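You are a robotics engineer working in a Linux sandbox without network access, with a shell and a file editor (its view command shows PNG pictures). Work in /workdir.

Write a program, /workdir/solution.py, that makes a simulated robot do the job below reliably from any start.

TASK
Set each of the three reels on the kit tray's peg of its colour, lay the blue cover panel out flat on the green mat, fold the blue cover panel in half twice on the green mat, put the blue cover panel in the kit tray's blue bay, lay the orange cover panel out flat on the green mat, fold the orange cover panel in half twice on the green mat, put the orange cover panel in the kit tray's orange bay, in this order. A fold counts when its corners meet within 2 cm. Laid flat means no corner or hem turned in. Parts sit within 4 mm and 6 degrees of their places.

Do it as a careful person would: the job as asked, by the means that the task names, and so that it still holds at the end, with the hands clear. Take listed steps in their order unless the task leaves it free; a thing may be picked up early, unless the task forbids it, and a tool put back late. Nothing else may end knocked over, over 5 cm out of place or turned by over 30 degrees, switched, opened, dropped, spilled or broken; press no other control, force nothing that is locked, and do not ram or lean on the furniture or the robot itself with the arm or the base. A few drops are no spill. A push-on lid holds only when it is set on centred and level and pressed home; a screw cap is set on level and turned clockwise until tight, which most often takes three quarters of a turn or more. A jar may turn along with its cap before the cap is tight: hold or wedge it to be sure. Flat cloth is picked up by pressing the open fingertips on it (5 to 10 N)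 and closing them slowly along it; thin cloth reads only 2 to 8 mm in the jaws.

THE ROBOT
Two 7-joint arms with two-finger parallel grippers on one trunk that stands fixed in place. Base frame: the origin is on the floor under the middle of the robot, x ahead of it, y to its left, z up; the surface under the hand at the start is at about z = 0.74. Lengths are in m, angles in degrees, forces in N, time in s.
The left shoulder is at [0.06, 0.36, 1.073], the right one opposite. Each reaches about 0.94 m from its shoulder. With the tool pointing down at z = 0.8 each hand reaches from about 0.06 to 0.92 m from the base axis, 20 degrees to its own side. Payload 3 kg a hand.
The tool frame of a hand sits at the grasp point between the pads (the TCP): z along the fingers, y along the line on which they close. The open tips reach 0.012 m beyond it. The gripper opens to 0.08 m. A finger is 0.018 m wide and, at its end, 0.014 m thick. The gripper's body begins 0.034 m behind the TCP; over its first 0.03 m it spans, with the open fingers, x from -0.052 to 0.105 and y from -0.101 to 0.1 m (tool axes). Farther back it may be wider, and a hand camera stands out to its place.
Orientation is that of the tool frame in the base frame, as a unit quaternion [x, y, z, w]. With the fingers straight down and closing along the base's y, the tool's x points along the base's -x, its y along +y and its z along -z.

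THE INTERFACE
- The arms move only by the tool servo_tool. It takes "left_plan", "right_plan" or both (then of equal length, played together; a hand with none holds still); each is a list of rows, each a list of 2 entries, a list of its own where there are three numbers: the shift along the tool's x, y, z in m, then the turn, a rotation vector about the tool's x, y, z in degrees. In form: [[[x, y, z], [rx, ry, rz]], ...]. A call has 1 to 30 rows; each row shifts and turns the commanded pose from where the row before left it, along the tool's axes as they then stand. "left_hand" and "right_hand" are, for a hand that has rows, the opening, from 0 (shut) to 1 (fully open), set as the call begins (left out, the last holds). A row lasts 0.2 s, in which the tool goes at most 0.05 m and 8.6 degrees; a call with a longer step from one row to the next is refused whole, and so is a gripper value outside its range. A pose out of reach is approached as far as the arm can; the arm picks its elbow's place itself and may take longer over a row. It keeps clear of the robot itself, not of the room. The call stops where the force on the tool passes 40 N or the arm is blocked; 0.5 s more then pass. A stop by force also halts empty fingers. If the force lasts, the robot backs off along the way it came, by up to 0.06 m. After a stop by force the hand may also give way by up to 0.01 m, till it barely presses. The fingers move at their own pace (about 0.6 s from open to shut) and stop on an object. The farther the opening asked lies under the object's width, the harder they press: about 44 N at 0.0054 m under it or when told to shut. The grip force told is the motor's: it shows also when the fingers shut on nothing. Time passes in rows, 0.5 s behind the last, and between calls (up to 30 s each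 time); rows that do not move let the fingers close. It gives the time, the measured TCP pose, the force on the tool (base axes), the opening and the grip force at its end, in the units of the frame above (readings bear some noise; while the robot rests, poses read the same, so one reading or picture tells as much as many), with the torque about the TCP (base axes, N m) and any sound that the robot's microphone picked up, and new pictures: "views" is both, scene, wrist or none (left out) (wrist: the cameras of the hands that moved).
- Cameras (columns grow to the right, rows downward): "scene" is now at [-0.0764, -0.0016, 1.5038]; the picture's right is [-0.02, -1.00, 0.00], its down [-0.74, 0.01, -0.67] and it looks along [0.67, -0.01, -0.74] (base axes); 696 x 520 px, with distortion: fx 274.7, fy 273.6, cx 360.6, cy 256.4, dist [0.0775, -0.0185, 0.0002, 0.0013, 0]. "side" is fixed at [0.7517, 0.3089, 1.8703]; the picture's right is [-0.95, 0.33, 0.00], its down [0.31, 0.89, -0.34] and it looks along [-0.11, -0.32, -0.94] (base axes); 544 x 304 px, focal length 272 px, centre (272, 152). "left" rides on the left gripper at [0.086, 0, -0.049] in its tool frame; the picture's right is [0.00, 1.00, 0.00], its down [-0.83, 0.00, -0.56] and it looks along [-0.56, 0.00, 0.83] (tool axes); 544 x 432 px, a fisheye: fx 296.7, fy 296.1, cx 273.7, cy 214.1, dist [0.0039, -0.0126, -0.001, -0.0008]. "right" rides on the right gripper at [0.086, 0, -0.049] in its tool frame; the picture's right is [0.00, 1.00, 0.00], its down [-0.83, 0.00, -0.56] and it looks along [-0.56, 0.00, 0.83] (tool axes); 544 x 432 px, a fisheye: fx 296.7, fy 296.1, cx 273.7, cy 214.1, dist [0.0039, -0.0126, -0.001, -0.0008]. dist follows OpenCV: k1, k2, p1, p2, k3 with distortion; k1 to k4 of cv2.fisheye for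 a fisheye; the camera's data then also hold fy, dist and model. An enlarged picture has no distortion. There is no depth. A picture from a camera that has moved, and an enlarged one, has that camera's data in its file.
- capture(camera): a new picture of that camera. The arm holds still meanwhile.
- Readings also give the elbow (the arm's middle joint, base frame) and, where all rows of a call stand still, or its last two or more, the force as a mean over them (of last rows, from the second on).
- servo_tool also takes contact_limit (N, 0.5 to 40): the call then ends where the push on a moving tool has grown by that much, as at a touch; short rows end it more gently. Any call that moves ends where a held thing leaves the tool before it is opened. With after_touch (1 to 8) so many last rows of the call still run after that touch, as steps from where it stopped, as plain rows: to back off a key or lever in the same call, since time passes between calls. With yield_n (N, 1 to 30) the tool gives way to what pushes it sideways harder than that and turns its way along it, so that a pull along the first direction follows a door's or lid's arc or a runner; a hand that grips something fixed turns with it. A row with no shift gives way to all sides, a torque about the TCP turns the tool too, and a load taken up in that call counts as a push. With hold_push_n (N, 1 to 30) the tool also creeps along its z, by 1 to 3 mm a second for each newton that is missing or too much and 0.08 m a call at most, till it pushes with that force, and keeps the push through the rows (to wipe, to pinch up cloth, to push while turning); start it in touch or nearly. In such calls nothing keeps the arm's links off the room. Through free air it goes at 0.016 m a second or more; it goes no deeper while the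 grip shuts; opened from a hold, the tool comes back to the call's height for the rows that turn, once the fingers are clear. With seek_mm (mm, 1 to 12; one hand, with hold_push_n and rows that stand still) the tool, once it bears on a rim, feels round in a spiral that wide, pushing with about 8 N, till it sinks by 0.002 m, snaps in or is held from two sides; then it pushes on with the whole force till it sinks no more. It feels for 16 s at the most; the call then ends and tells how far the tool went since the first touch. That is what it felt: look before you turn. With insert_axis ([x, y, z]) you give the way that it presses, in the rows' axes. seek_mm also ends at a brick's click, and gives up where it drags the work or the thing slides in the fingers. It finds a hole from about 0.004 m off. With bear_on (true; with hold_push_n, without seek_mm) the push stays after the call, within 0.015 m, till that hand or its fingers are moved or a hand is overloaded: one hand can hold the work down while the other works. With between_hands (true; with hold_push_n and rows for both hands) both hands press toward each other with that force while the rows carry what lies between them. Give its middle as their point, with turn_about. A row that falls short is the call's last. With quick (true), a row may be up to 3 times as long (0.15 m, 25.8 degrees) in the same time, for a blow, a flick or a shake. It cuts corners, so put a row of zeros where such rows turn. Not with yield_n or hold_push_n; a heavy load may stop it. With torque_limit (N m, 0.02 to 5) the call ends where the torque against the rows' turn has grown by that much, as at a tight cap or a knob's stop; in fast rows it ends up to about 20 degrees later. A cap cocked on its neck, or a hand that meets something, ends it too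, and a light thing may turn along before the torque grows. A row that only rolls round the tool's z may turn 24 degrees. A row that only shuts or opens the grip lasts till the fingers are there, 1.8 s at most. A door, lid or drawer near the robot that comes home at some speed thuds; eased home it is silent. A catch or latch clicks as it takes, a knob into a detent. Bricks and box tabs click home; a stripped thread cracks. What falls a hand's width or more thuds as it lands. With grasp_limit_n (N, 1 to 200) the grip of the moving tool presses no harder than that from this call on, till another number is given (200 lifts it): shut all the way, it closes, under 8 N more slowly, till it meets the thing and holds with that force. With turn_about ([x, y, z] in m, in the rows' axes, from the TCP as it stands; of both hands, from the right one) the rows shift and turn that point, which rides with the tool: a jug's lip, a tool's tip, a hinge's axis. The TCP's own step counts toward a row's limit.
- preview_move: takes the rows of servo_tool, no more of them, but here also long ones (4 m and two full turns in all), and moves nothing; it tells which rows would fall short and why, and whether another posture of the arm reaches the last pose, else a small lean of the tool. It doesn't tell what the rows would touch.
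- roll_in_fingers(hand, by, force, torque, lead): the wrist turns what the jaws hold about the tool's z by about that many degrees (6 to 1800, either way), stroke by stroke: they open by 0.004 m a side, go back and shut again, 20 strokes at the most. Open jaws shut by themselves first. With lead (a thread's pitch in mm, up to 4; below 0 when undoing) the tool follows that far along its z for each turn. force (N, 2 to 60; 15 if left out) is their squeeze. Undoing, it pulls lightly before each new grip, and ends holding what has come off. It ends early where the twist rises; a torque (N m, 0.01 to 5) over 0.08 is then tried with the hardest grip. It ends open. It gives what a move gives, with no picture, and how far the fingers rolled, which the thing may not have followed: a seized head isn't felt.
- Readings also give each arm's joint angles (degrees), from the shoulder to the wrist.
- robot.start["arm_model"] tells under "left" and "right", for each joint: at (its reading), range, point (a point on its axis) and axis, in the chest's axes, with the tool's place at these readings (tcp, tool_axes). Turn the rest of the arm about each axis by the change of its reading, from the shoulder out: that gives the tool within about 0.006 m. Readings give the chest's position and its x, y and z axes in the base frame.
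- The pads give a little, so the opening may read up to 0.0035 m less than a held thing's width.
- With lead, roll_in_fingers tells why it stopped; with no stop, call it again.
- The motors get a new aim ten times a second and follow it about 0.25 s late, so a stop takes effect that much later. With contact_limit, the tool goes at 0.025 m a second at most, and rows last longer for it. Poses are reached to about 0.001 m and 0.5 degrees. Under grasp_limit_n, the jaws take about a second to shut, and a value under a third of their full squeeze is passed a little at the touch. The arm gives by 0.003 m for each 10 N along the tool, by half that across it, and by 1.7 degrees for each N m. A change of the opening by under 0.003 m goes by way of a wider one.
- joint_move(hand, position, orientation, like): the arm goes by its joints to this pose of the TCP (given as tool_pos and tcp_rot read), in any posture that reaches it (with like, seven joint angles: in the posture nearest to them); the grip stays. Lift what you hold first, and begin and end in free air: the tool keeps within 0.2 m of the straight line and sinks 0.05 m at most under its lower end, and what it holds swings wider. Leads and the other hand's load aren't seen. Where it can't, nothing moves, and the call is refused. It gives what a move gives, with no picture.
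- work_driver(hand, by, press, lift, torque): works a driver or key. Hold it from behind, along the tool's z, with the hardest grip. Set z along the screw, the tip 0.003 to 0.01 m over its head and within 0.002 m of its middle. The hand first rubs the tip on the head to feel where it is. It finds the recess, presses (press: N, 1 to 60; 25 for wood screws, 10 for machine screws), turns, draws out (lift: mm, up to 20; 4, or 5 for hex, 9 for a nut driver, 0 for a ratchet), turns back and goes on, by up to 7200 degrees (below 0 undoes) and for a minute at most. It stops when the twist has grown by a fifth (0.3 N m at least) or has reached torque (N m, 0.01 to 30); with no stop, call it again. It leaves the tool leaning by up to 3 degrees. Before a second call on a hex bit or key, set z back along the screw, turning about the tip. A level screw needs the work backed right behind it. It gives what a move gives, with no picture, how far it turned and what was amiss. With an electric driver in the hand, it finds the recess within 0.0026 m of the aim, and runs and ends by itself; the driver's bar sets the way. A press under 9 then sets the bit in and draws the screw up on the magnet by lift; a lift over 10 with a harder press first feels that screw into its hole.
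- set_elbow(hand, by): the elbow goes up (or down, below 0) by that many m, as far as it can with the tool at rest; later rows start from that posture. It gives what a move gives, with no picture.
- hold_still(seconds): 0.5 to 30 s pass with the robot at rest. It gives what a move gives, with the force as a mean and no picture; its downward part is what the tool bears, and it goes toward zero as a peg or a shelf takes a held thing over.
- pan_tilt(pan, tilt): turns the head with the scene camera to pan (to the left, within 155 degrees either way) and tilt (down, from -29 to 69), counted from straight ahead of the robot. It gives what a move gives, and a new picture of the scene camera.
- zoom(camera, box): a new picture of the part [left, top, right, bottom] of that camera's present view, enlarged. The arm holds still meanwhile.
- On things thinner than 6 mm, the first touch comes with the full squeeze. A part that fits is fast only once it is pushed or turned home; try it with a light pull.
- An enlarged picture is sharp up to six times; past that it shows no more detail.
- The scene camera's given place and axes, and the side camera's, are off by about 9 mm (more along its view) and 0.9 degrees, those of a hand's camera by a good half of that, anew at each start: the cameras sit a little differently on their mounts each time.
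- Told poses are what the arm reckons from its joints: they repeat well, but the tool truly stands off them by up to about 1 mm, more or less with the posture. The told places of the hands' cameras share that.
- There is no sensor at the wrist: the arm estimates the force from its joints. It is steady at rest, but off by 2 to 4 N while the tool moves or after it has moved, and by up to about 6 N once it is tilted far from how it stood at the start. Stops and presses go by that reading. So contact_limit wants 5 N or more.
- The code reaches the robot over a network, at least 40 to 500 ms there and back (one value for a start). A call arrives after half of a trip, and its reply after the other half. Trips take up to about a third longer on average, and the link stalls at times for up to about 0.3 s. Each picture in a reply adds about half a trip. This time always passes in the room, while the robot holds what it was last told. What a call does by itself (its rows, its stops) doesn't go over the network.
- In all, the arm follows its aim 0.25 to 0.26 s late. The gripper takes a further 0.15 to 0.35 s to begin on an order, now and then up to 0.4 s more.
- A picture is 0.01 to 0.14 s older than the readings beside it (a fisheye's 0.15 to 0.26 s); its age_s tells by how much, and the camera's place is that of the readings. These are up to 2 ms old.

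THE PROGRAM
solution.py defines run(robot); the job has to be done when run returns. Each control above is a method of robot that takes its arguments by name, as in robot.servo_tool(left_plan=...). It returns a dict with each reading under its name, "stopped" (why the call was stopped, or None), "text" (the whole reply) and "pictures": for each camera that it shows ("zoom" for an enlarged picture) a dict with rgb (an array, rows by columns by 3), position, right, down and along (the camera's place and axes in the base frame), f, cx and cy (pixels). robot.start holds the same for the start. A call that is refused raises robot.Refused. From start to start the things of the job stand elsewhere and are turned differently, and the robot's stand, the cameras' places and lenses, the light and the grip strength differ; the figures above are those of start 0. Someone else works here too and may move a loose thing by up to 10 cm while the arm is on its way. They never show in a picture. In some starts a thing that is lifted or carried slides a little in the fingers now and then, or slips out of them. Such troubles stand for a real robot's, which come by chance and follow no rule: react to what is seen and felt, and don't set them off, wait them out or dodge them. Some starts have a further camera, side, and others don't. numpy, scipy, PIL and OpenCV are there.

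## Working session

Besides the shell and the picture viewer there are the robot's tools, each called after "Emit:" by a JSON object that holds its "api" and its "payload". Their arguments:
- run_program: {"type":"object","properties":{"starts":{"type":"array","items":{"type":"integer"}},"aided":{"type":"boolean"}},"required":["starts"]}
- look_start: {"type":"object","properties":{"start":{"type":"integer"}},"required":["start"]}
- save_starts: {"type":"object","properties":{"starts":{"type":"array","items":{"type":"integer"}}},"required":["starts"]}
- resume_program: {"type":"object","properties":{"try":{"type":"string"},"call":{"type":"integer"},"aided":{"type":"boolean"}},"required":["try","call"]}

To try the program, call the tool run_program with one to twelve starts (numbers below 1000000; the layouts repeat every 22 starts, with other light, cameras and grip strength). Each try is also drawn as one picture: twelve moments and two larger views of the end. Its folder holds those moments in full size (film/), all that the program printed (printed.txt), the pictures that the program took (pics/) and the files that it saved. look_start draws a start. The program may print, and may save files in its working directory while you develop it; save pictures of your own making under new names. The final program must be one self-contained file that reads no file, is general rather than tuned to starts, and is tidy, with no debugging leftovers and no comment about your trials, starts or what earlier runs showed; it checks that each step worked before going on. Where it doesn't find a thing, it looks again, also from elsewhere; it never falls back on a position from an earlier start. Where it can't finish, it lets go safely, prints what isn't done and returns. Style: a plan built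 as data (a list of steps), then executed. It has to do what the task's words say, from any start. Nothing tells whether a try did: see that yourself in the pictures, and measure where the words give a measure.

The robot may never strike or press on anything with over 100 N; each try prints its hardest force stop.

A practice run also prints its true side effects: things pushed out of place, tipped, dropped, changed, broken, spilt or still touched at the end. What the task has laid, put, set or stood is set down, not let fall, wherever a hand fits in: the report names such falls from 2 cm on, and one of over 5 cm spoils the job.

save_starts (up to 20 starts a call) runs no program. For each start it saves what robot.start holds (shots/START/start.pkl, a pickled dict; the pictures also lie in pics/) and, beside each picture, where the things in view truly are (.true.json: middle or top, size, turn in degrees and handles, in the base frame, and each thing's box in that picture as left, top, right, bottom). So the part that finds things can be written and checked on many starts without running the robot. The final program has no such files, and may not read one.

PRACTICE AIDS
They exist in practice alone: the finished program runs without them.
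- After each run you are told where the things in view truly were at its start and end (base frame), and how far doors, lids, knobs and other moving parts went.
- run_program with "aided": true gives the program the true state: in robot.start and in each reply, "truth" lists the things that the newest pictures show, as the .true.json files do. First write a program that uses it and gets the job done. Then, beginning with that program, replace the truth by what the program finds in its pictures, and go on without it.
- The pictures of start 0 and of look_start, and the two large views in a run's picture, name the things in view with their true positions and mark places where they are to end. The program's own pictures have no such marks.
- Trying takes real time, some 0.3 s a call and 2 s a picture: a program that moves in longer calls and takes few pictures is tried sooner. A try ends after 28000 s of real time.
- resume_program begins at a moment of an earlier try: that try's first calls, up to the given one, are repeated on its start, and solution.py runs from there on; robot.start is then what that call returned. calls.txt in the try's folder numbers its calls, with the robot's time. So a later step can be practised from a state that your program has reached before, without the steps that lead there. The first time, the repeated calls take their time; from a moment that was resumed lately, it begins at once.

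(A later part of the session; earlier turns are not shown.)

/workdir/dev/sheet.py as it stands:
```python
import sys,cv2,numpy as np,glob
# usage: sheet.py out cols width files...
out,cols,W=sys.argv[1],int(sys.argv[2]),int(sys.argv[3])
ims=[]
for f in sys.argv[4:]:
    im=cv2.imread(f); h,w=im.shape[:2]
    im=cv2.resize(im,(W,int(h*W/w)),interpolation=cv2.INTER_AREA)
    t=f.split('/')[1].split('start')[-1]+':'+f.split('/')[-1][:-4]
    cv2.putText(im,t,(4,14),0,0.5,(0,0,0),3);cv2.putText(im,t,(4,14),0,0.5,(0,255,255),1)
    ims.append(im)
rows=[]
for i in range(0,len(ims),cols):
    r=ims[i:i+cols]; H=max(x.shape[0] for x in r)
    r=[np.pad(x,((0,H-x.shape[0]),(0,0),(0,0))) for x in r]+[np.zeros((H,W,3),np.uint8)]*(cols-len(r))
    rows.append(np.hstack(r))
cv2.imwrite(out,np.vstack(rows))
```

```bash
cd /workdir
ls runs/043_start3; python3 dev/sheet.py dev/s.png 4 500 runs/043_start3/my_0{00,01,02,03,04,05,06,08,09,10,11,12}*.png
```

```text
calls.txt
film
film.png
log.pkl
my_000_scene.png
my_001_all.png
my_002_rightpart.png
my_003_mat.png
my_004_cal.png
my_005_cal.png
my_006_cal.png
my_007_cal.png
my_008_over_black.png
my_009_peg_black.png
my_010_on_black.png
my_011_far_blue.png
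my_012_set_blue.png
my_013_over_blue.png
my_014_peg_blue.png
my_015_on_blue.png
my_016_far_orange.png
my_017_set_orange.png
my_018_over_orange.png
my_019_peg_orange.png
my_020_on_orange.png
my_021_reels_on.png
my_022_trayover.png
pics
printed.txt
solution.py
```

View /workdir/dev/s.png

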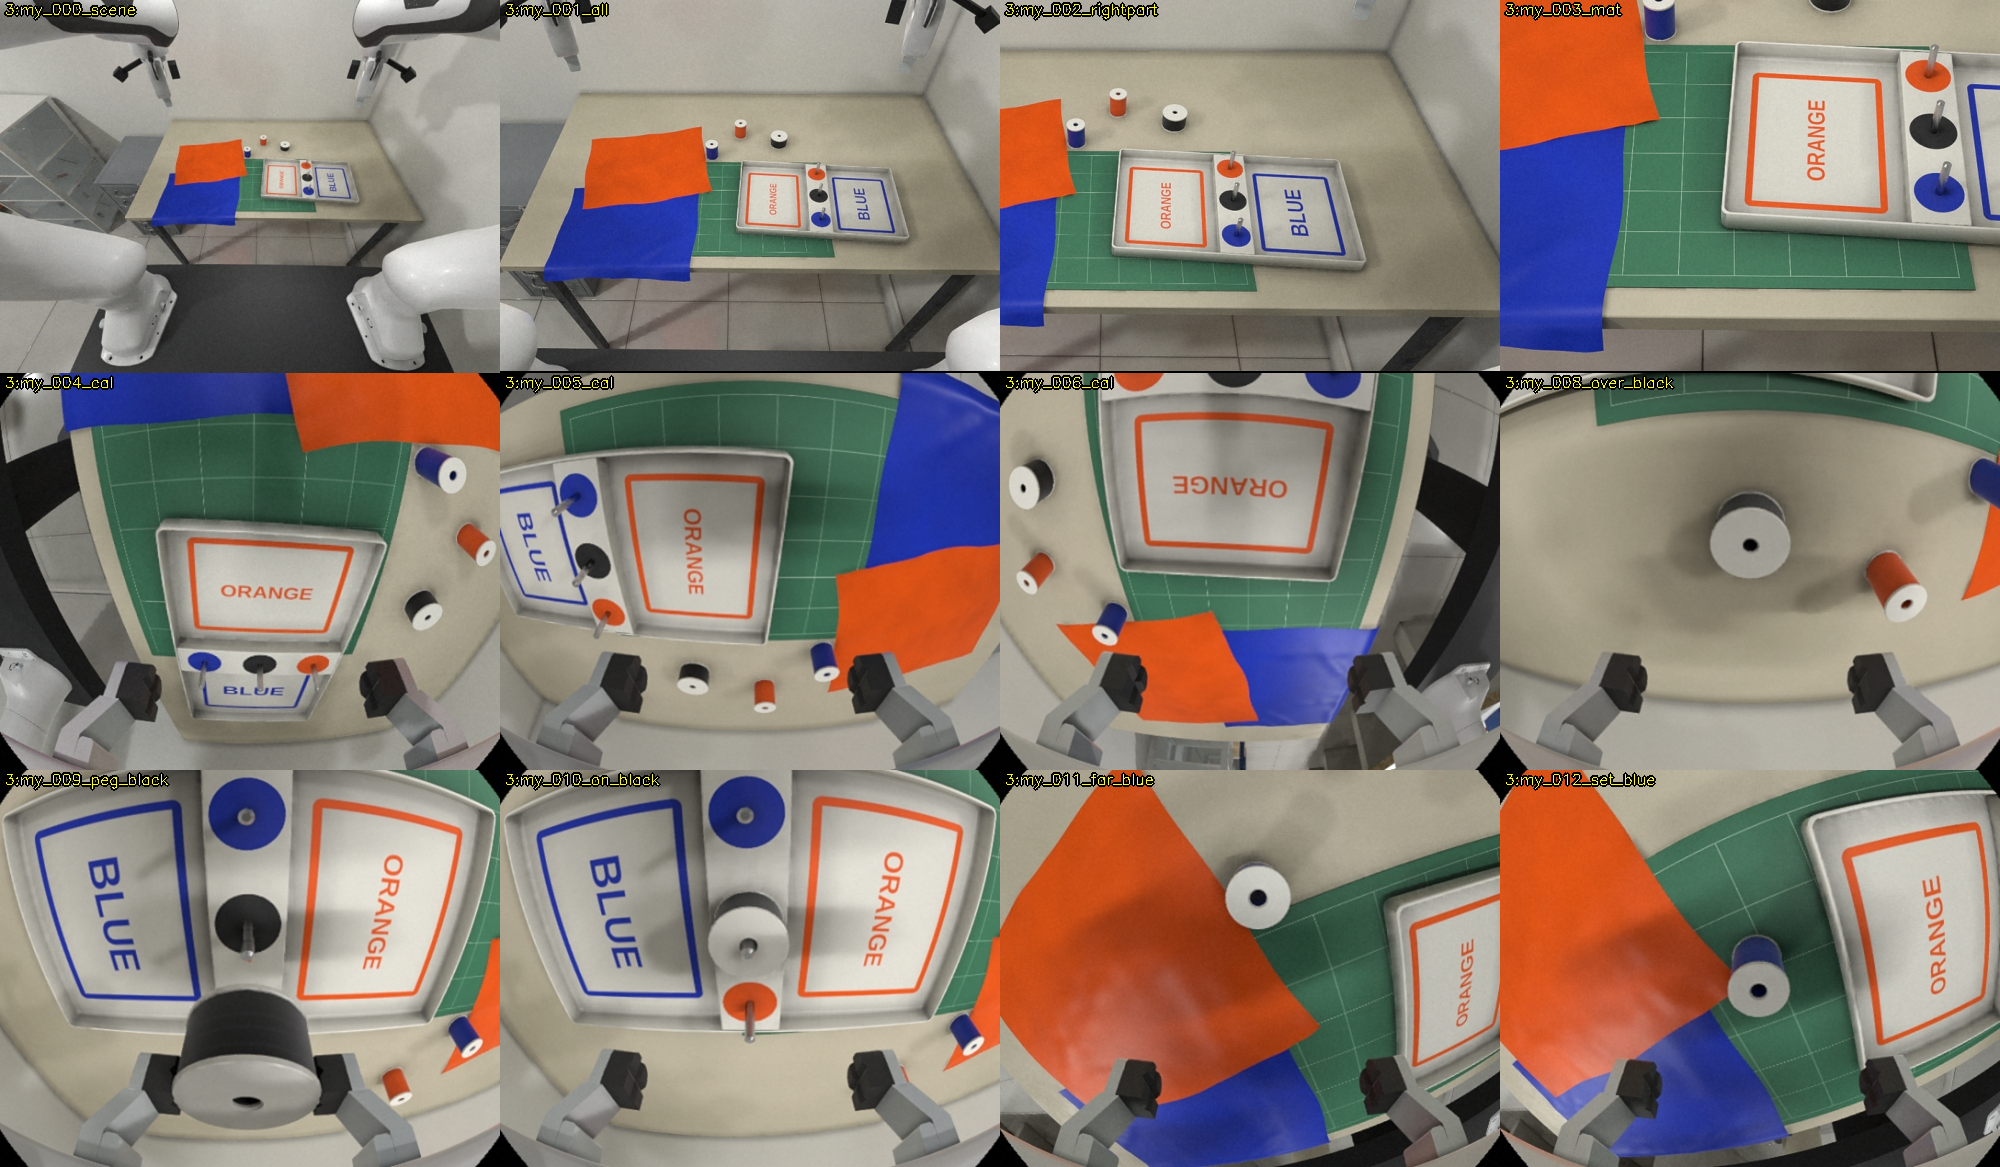

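```bash
cd /workdir && ls -R src dev | head -80
```

```text
dev:
cam.py
d1.py
e1.py
e10.py
e11.py
e12.py
e13.py
e14.py
e15.py
e16.py
e2.py
e3.py
e4.py
e5.py
e6.py
e7.py
e8.py
e9.py
last.sh
lib0.py
lib1.py
m_a.png
m_b.png
mont.py
s.png
sheet.py
summ.py
t1.py
tab.py

src:
a_base.py
```

```bash
cd /workdir && cat src/a_base.py && cat dev/d1.py
```

```text
"""Kit job: three reels onto their pegs, two cover panels folded twice and put into their bays."""
import math

import cv2
import numpy as np
from scipy.optimize import least_squares
from scipy.spatial.transform import Rotation

# Sizes of the furniture, the parts and the robot (m).
TABLE_Z, MAT_Z = 0.740, 0.742
MAT_HALF = np.array([0.160, 0.195])
TABLE_FROM_MAT = np.array([[-0.19, -0.60], [0.51, 0.58]])
PANEL = np.array([0.28, 0.34])
TRAY_HALF = np.array([0.118, 0.206])
BAY_Z, STRIP_Z, PEG_Z = 0.744, 0.754, 0.810
BAY_AT = {'blue': -0.115, 'orange': 0.115}
PEG_AT = (-0.075, 0.0, 0.075)
REELS = {'orange': (0.018, 0.050), 'blue': (0.018, 0.050), 'black': (0.025, 0.034)}  # radius, height
HANDS = ('left', 'right')
SIDE = {'left': 1, 'right': -1}
SHOULDER = {hand: np.array([0.06, 0.36 * SIDE[hand]]) for hand in HANDS}
TIP = 0.0124  # height of the TCP when the fingertips touch a surface
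DOWN = Rotation.from_quat([0, 1, 0, 0])
REST = [[0, 0, 0], [0, 0, 0]]


class Trouble(Exception):
    """A step did not go as it should."""


def unit(v):
    return np.asarray(v, float) / np.linalg.norm(v)


def heading(v):
    return math.degrees(math.atan2(v[1], v[0]))


def towards(degrees):
    return np.array([math.cos(math.radians(degrees)), math.sin(math.radians(degrees))])


def left_of(v):
    return np.array([-v[1], v[0]])


def turned(points, degrees):
    u = towards(degrees)
    return np.asarray(points, float) @ np.array([u, left_of(u)])


def wrap(degrees, middle=0.0, period=360.0):
    return (degrees - middle + period / 2) % period - period / 2 + middle


def reach(hand, xy):
    return float(np.linalg.norm(np.asarray(xy)[:2] - SHOULDER[hand]))


def pose(xy, z, yaw=0.0, pitch=0.0, roll=0.0):
    """Tool pointing down; at yaw 0 the camera is on the robot's side and the jaws close along y."""
    return np.array([xy[0], xy[1], z, yaw, pitch, roll], float)


def raised(q, dz):
    return q + [0, 0, dz, 0, 0, 0]


def attitude(q):
    return Rotation.from_euler('z', q[3], degrees=True) * DOWN * Rotation.from_euler('YX', q[4:], degrees=True)


class Arms:
    """Moves the two hands through poses given in the base frame."""

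    def __init__(self, robot):
        self.robot = robot
        self.state = dict(robot.start)

    def call(self, control, **arguments):
        reply = getattr(self.robot, control)(**arguments)
        self.state.update(reply)
        return reply

    def at(self, hand):
        turn = Rotation.from_quat(self.state[hand + '_tcp_rot'])
        yaw = wrap(heading(turn.as_matrix()[:2, 1]) - 90, -60 * SIDE[hand])
        tilt = (attitude(pose((0, 0), 0, yaw)).inv() * turn).as_euler('YXZ', degrees=True)
        return np.array([*self.state[hand + '_tool_pos'], yaw, *tilt[:2]])

    def width(self, hand):
        return self.state[hand + '_gripper_width']

    def push(self, hand):
        return self.state[hand + '_ft_force'][2]

    def play(self, ways, rest=0, jaws=None, **options):
        """One row from each pose of a hand's way to the next. Tells why it stopped, if it did."""
        rows = {}
        for hand, way in ways.items():
            rows[hand] = []
            for a, b in zip(way[:-1], way[1:]):
                back = attitude(a).inv()
                rows[hand].append([back.apply(b[:3] - a[:3]).tolist(),
                                   (back * attitude(b)).as_rotvec(degrees=True).tolist()])
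            rows[hand] += [REST] * rest
            if jaws is not None:
                options[hand + '_hand'] = float(np.clip(jaws / 0.08, 0, 1))
        for first in range(0, max(map(len, rows.values())), 30):
            reply = self.call('servo_tool', **{hand + '_plan': r[first:first + 30] for hand, r in rows.items()}, **options)
            if reply['stopped']:
                return reply['stopped']
        return None

    def glide(self, goals, step=0.045, turn=8.0, **options):
        """Goes through each hand's list of poses in straight lines, the hands in step."""
        ways = {hand: [self.at(hand)] for hand in goals}
        for leg in zip(*goals.values()):
            shifts = [goal - way[-1] for goal, way in zip(leg, ways.values())]
            count = max(max(np.linalg.norm(d[:3]) / step, np.linalg.norm(d[3:]) / turn) for d in shifts)
            for goal, way in zip(leg, ways.values()):
                way.extend(np.linspace(way[-1], goal, max(1, math.ceil(count - 1e-6)) + 1)[1:])
        return self.play(ways, **options)

    def move(self, goals, **options):
        """A glide that has to arrive."""
        stopped = self.glide(goals, **options)
        if stopped:
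            raise Trouble('a move was stopped: ' + stopped)
        for hand, way in goals.items():
            if np.linalg.norm(self.at(hand)[:3] - way[-1][:3]) > 0.012:
                raise Trouble(f'the {hand} hand fell short of {np.round(way[-1], 3)}')

    def go(self, hand, *way, **options):
        self.move({hand: way}, **options)

    def wait(self, hands, rows=1, **options):
        return self.play({hand: [] for hand in hands}, rest=rows, **options)

    def lift(self, hands, z, **options):
        """Straight up to that height, unless the hand is higher already."""
        goals = {hand: [raised(self.at(hand), z - self.at(hand)[2])] for hand in hands if self.at(hand)[2] < z - 0.005}
        if goals:
            self.glide(goals, **options)

    def travel(self, goals, **options):
        """Empty hands, briskly, above everything on the table."""
        self.lift(goals, 0.86)
        self.move({hand: [q, q] for hand, q in goals.items()}, step=0.08, turn=16.0, quick=True, **options)

    def park(self, hands=HANDS):
        """Clear of the table and of the head camera's view of it."""
        goals = {hand: pose((0.53, 0.29 * SIDE[hand]), 1.17, -70 * SIDE[hand]) for hand in hands}
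        goals = {hand: q for hand, q in goals.items() if np.linalg.norm(self.at(hand)[:3] - q[:3]) > 0.02}
        if goals:
            self.travel(goals, jaws=0.08)
import pickle
LOG=[]
def shot(a,tag,cam,box=None):
    r=a.call('capture',camera=cam) if box is None else a.call('zoom',camera=cam,box=[int(v) for v in box])
    p=dict(r['pictures'][cam if box is None else 'zoom']); f=f'{len(LOG):03d}_{tag}.png'; cv2.imwrite('my_'+f,p['rgb'][...,::-1]); p.pop('rgb')
    LOG.append(dict(tag=tag,file='my_'+f,cam=cam,pic=p,truth=r.get('truth'),state={k:v for k,v in a.state.items() if k.endswith(('_pos','_rot','_width'))}))
    pickle.dump(LOG,open('log.pkl','wb')); return p
TR={}
def T(a,name):
    for t in a.state.get('truth',[]): TR[t['name']]=t
    return TR[name]
def box_of(pic,lo,hi):
    pts=np.array([[x,y,0.742] for x in (lo[0],hi[0]) for y in (lo[1],hi[1])])-pic['position']
    u=pic['cx']+pic['f']*(pts@pic['right'])/(pts@pic['along']); v=pic['cy']+pic['f']*(pts@pic['down'])/(pts@pic['along'])
    return [max(0,u.min()),max(0,v.min()),min(695,u.max()),min(519,v.max())]
NAME={'orange':'orange thread reel','blue':'blue thread reel','black':'elastic reel'}
def body(robot):
    a=Arms(robot); mat=np.array(T(a,'green mat')['top'][:2]); sp=robot.start['pictures']['scene']
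    a.park(); shot(a,'scene','scene')
    ALL=box_of(sp,mat+[-0.2,-0.6],mat+[0.5,0.58]); RB=box_of(sp,mat+[-0.2,-0.6],mat+[0.5,0.2])
    shot(a,'all','scene',ALL); shot(a,'rightpart','scene',RB); shot(a,'mat','scene',box_of(sp,mat-0.22,mat+0.22)); T(a,'kit tray')
    a.travel({'left':pose(mat+[0,0.06],0.95,-90)}); shot(a,'cal','left'); a.park(['left'])
    for yaw in (0,90,180):
        a.travel({'right':pose(mat-0.05*towards(yaw),0.95,yaw)}); shot(a,'cal','right')
    reel=lambda c: np.array(T(a,NAME[c])['centre'])
    for c in sorted(REELS,key=lambda c:reach('right',reel(c))):
        rad,H=REELS[c]; p=reel(c); others=[reel(o)[:2] for o in REELS if o!=c]
        if reach('right',p)>0.77:
            h=min(HANDS,key=lambda h:reach(h,p)+0.03*SIDE[h]); u=unit(p[:2]-SHOULDER[h]); yaw=heading(u)-180*SIDE[h]; top=p[2]+H/2
            pitch=float(np.interp(reach(h,p),[0.77,0.83,0.87],[10,25,38]))
            if h=='left': a.park(['right'])
            a.travel({h:pose(p[:2]-u*0.05,top+0.09,yaw,pitch)},jaws=0.08); shot(a,'far_'+c,h)
            g=pose(p,top-0.012,yaw,pitch); a.go(h,pose(p[:2]-u*0.012,top+0.025,yaw,pitch),g); a.wait([h],3,jaws=0)
            print('far',c,h,round(reach(h,p),3),pitch,'w',a.width(h),'err',np.round(a.at(h)[:3]-g[:3],4))
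            spot=mat+[0.08,0.0]; tr=np.array(T(a,'kit tray')['centre'][:2])
            if np.linalg.norm(tr-mat)<0.25: spot=mat+[0.06,0.085]
            a.go(h,raised(g,0.02)+np.r_[-u*0.02,0,0,0,0],pose(p[:2]-u*0.05,top+0.06,yaw,pitch),pose(spot,top+0.06,yaw,pitch),pose(spot,g[2]+0.012,yaw,pitch),step=0.03)
            print(a.glide({h:[pose(spot,MAT_Z+H-0.0125,yaw,pitch)]},contact_limit=6)); a.wait([h],2,jaws=0.08); a.lift([h],0.87); shot(a,'set_'+c,h)
            print('set',T(a,NAME[c])['tilt'],np.round(reel(c)-[*spot,0],4))
            if h=='left': a.park([h])
            p=reel(c)
        h='right'; top=p[2]+H/2; t=T(a,'kit tray'); peg=np.array(t['centre'][:2])+towards(t['yaw'])*dict(orange=.075,black=0,blue=-.075)[c]
        yaw2=wrap(t['yaw'],45,180)
        def room(yaw):
            tips=[p[:2]+s*0.047*towards(yaw+90) for s in (-1,1)]
            return min(0.07,min(np.linalg.norm(f-o) for f in tips for o in others))-abs(yaw-yaw2)*1e-5
        yaw=max(np.arange(-30,151,15),key=room)
        a.travel({h:pose(p,top+0.10,yaw)},jaws=0.08); shot(a,'over_'+c,h); p=reel(c)
        dz=0.008 if c!='black' else 0.005
        a.go(h,pose(p,top+0.03,yaw),pose(p,top-dz,yaw)); a.wait([h],3,jaws=0); w=a.width(h)
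        z=PEG_Z+H-dz
        a.go(h,pose(p,z+0.03,yaw),pose(peg,z+0.06,yaw2),step=0.035); shot(a,'peg_'+c,h)
        t=T(a,'kit tray'); peg=np.array(t['centre'][:2])+towards(t['yaw'])*dict(orange=.075,black=0,blue=-.075)[c]
        print('held',c,'w',w,'off',np.round(reel(c)-a.at(h)[:3],4),'tilt',T(a,NAME[c])['tilt'])
        err=dict(orange=0,black=0.0015,blue=0.003)[c]*towards(30)
        a.go(h,pose(peg+err,z+0.008,yaw2))
        s=a.glide({h:[pose(peg+err,z-0.015,yaw2)]},contact_limit=6); print(' in',err.round(4),s and s[:60],'foot',round(a.at(h)[2]+dz-H,4),a.state['right_ft_force'])
        if s:
            r=a.call('servo_tool',right_plan=[REST]*3,hold_push_n=8,seek_mm=6); print(' seek',r['stopped'],[l for l in r['text'].split('\n') if not l.startswith(('left_','right_','chest','head'))][:4],np.round(a.at(h)[:3]-[*peg,H-dz],4))
        q=a.at(h); q[2]=0.740+H-dz
        s=a.glide({h:[q]},contact_limit=6); print(' down',s and s[:40],'foot',round(a.at(h)[2]+dz-H,4),a.state['right_ft_force'])
        a.wait([h],2,jaws=0.08); a.lift([h],0.90); shot(a,'on_'+c,h); t=T(a,'kit tray'); peg=np.array(t['centre'][:2])+towards(t['yaw'])*dict(orange=.075,black=0,blue=-.075)[c]
        print(' on',np.round(reel(c)-[*peg,H/2],4),'tilt',T(a,NAME[c])['tilt'])
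    a.park(); shot(a,'reels_on','scene',RB); t=T(a,'kit tray'); c=np.array(t['centre'][:2])
    if np.linalg.norm(c-mat)<0.35:
        h='right'; yaw=wrap(t['yaw'],45,180); d=wrap(90-t['yaw'],0,180)
        if yaw+d>200 or yaw+d<-60: yaw=wrap(yaw+180,60)
        g=pose(c,0.804,yaw); a.travel({h:raised(g,0.07)},jaws=0.04); shot(a,'trayover',h); a.go(h,g); a.wait([h],3,jaws=0); f0=a.push(h)
        a.go(h,raised(g,0.01),step=0.005,rest=2); shot(a,'traylift',h); print('tray',a.width(h),a.push(h)-f0,T(a,'kit tray'))
        e=pose(mat+[0.07,-0.38],0.804,yaw+d); a.go(h,raised(e,0.01),step=0.015,turn=4,rest=1); a.go(h,e,step=0.005); a.wait([h],2,jaws=0.04); a.lift([h],0.9); shot(a,'trayset',h); print(e,T(a,'kit tray'))
def run(robot):
    try: body(robot)
    except Trouble as e: print('TROUBLE',e)
```

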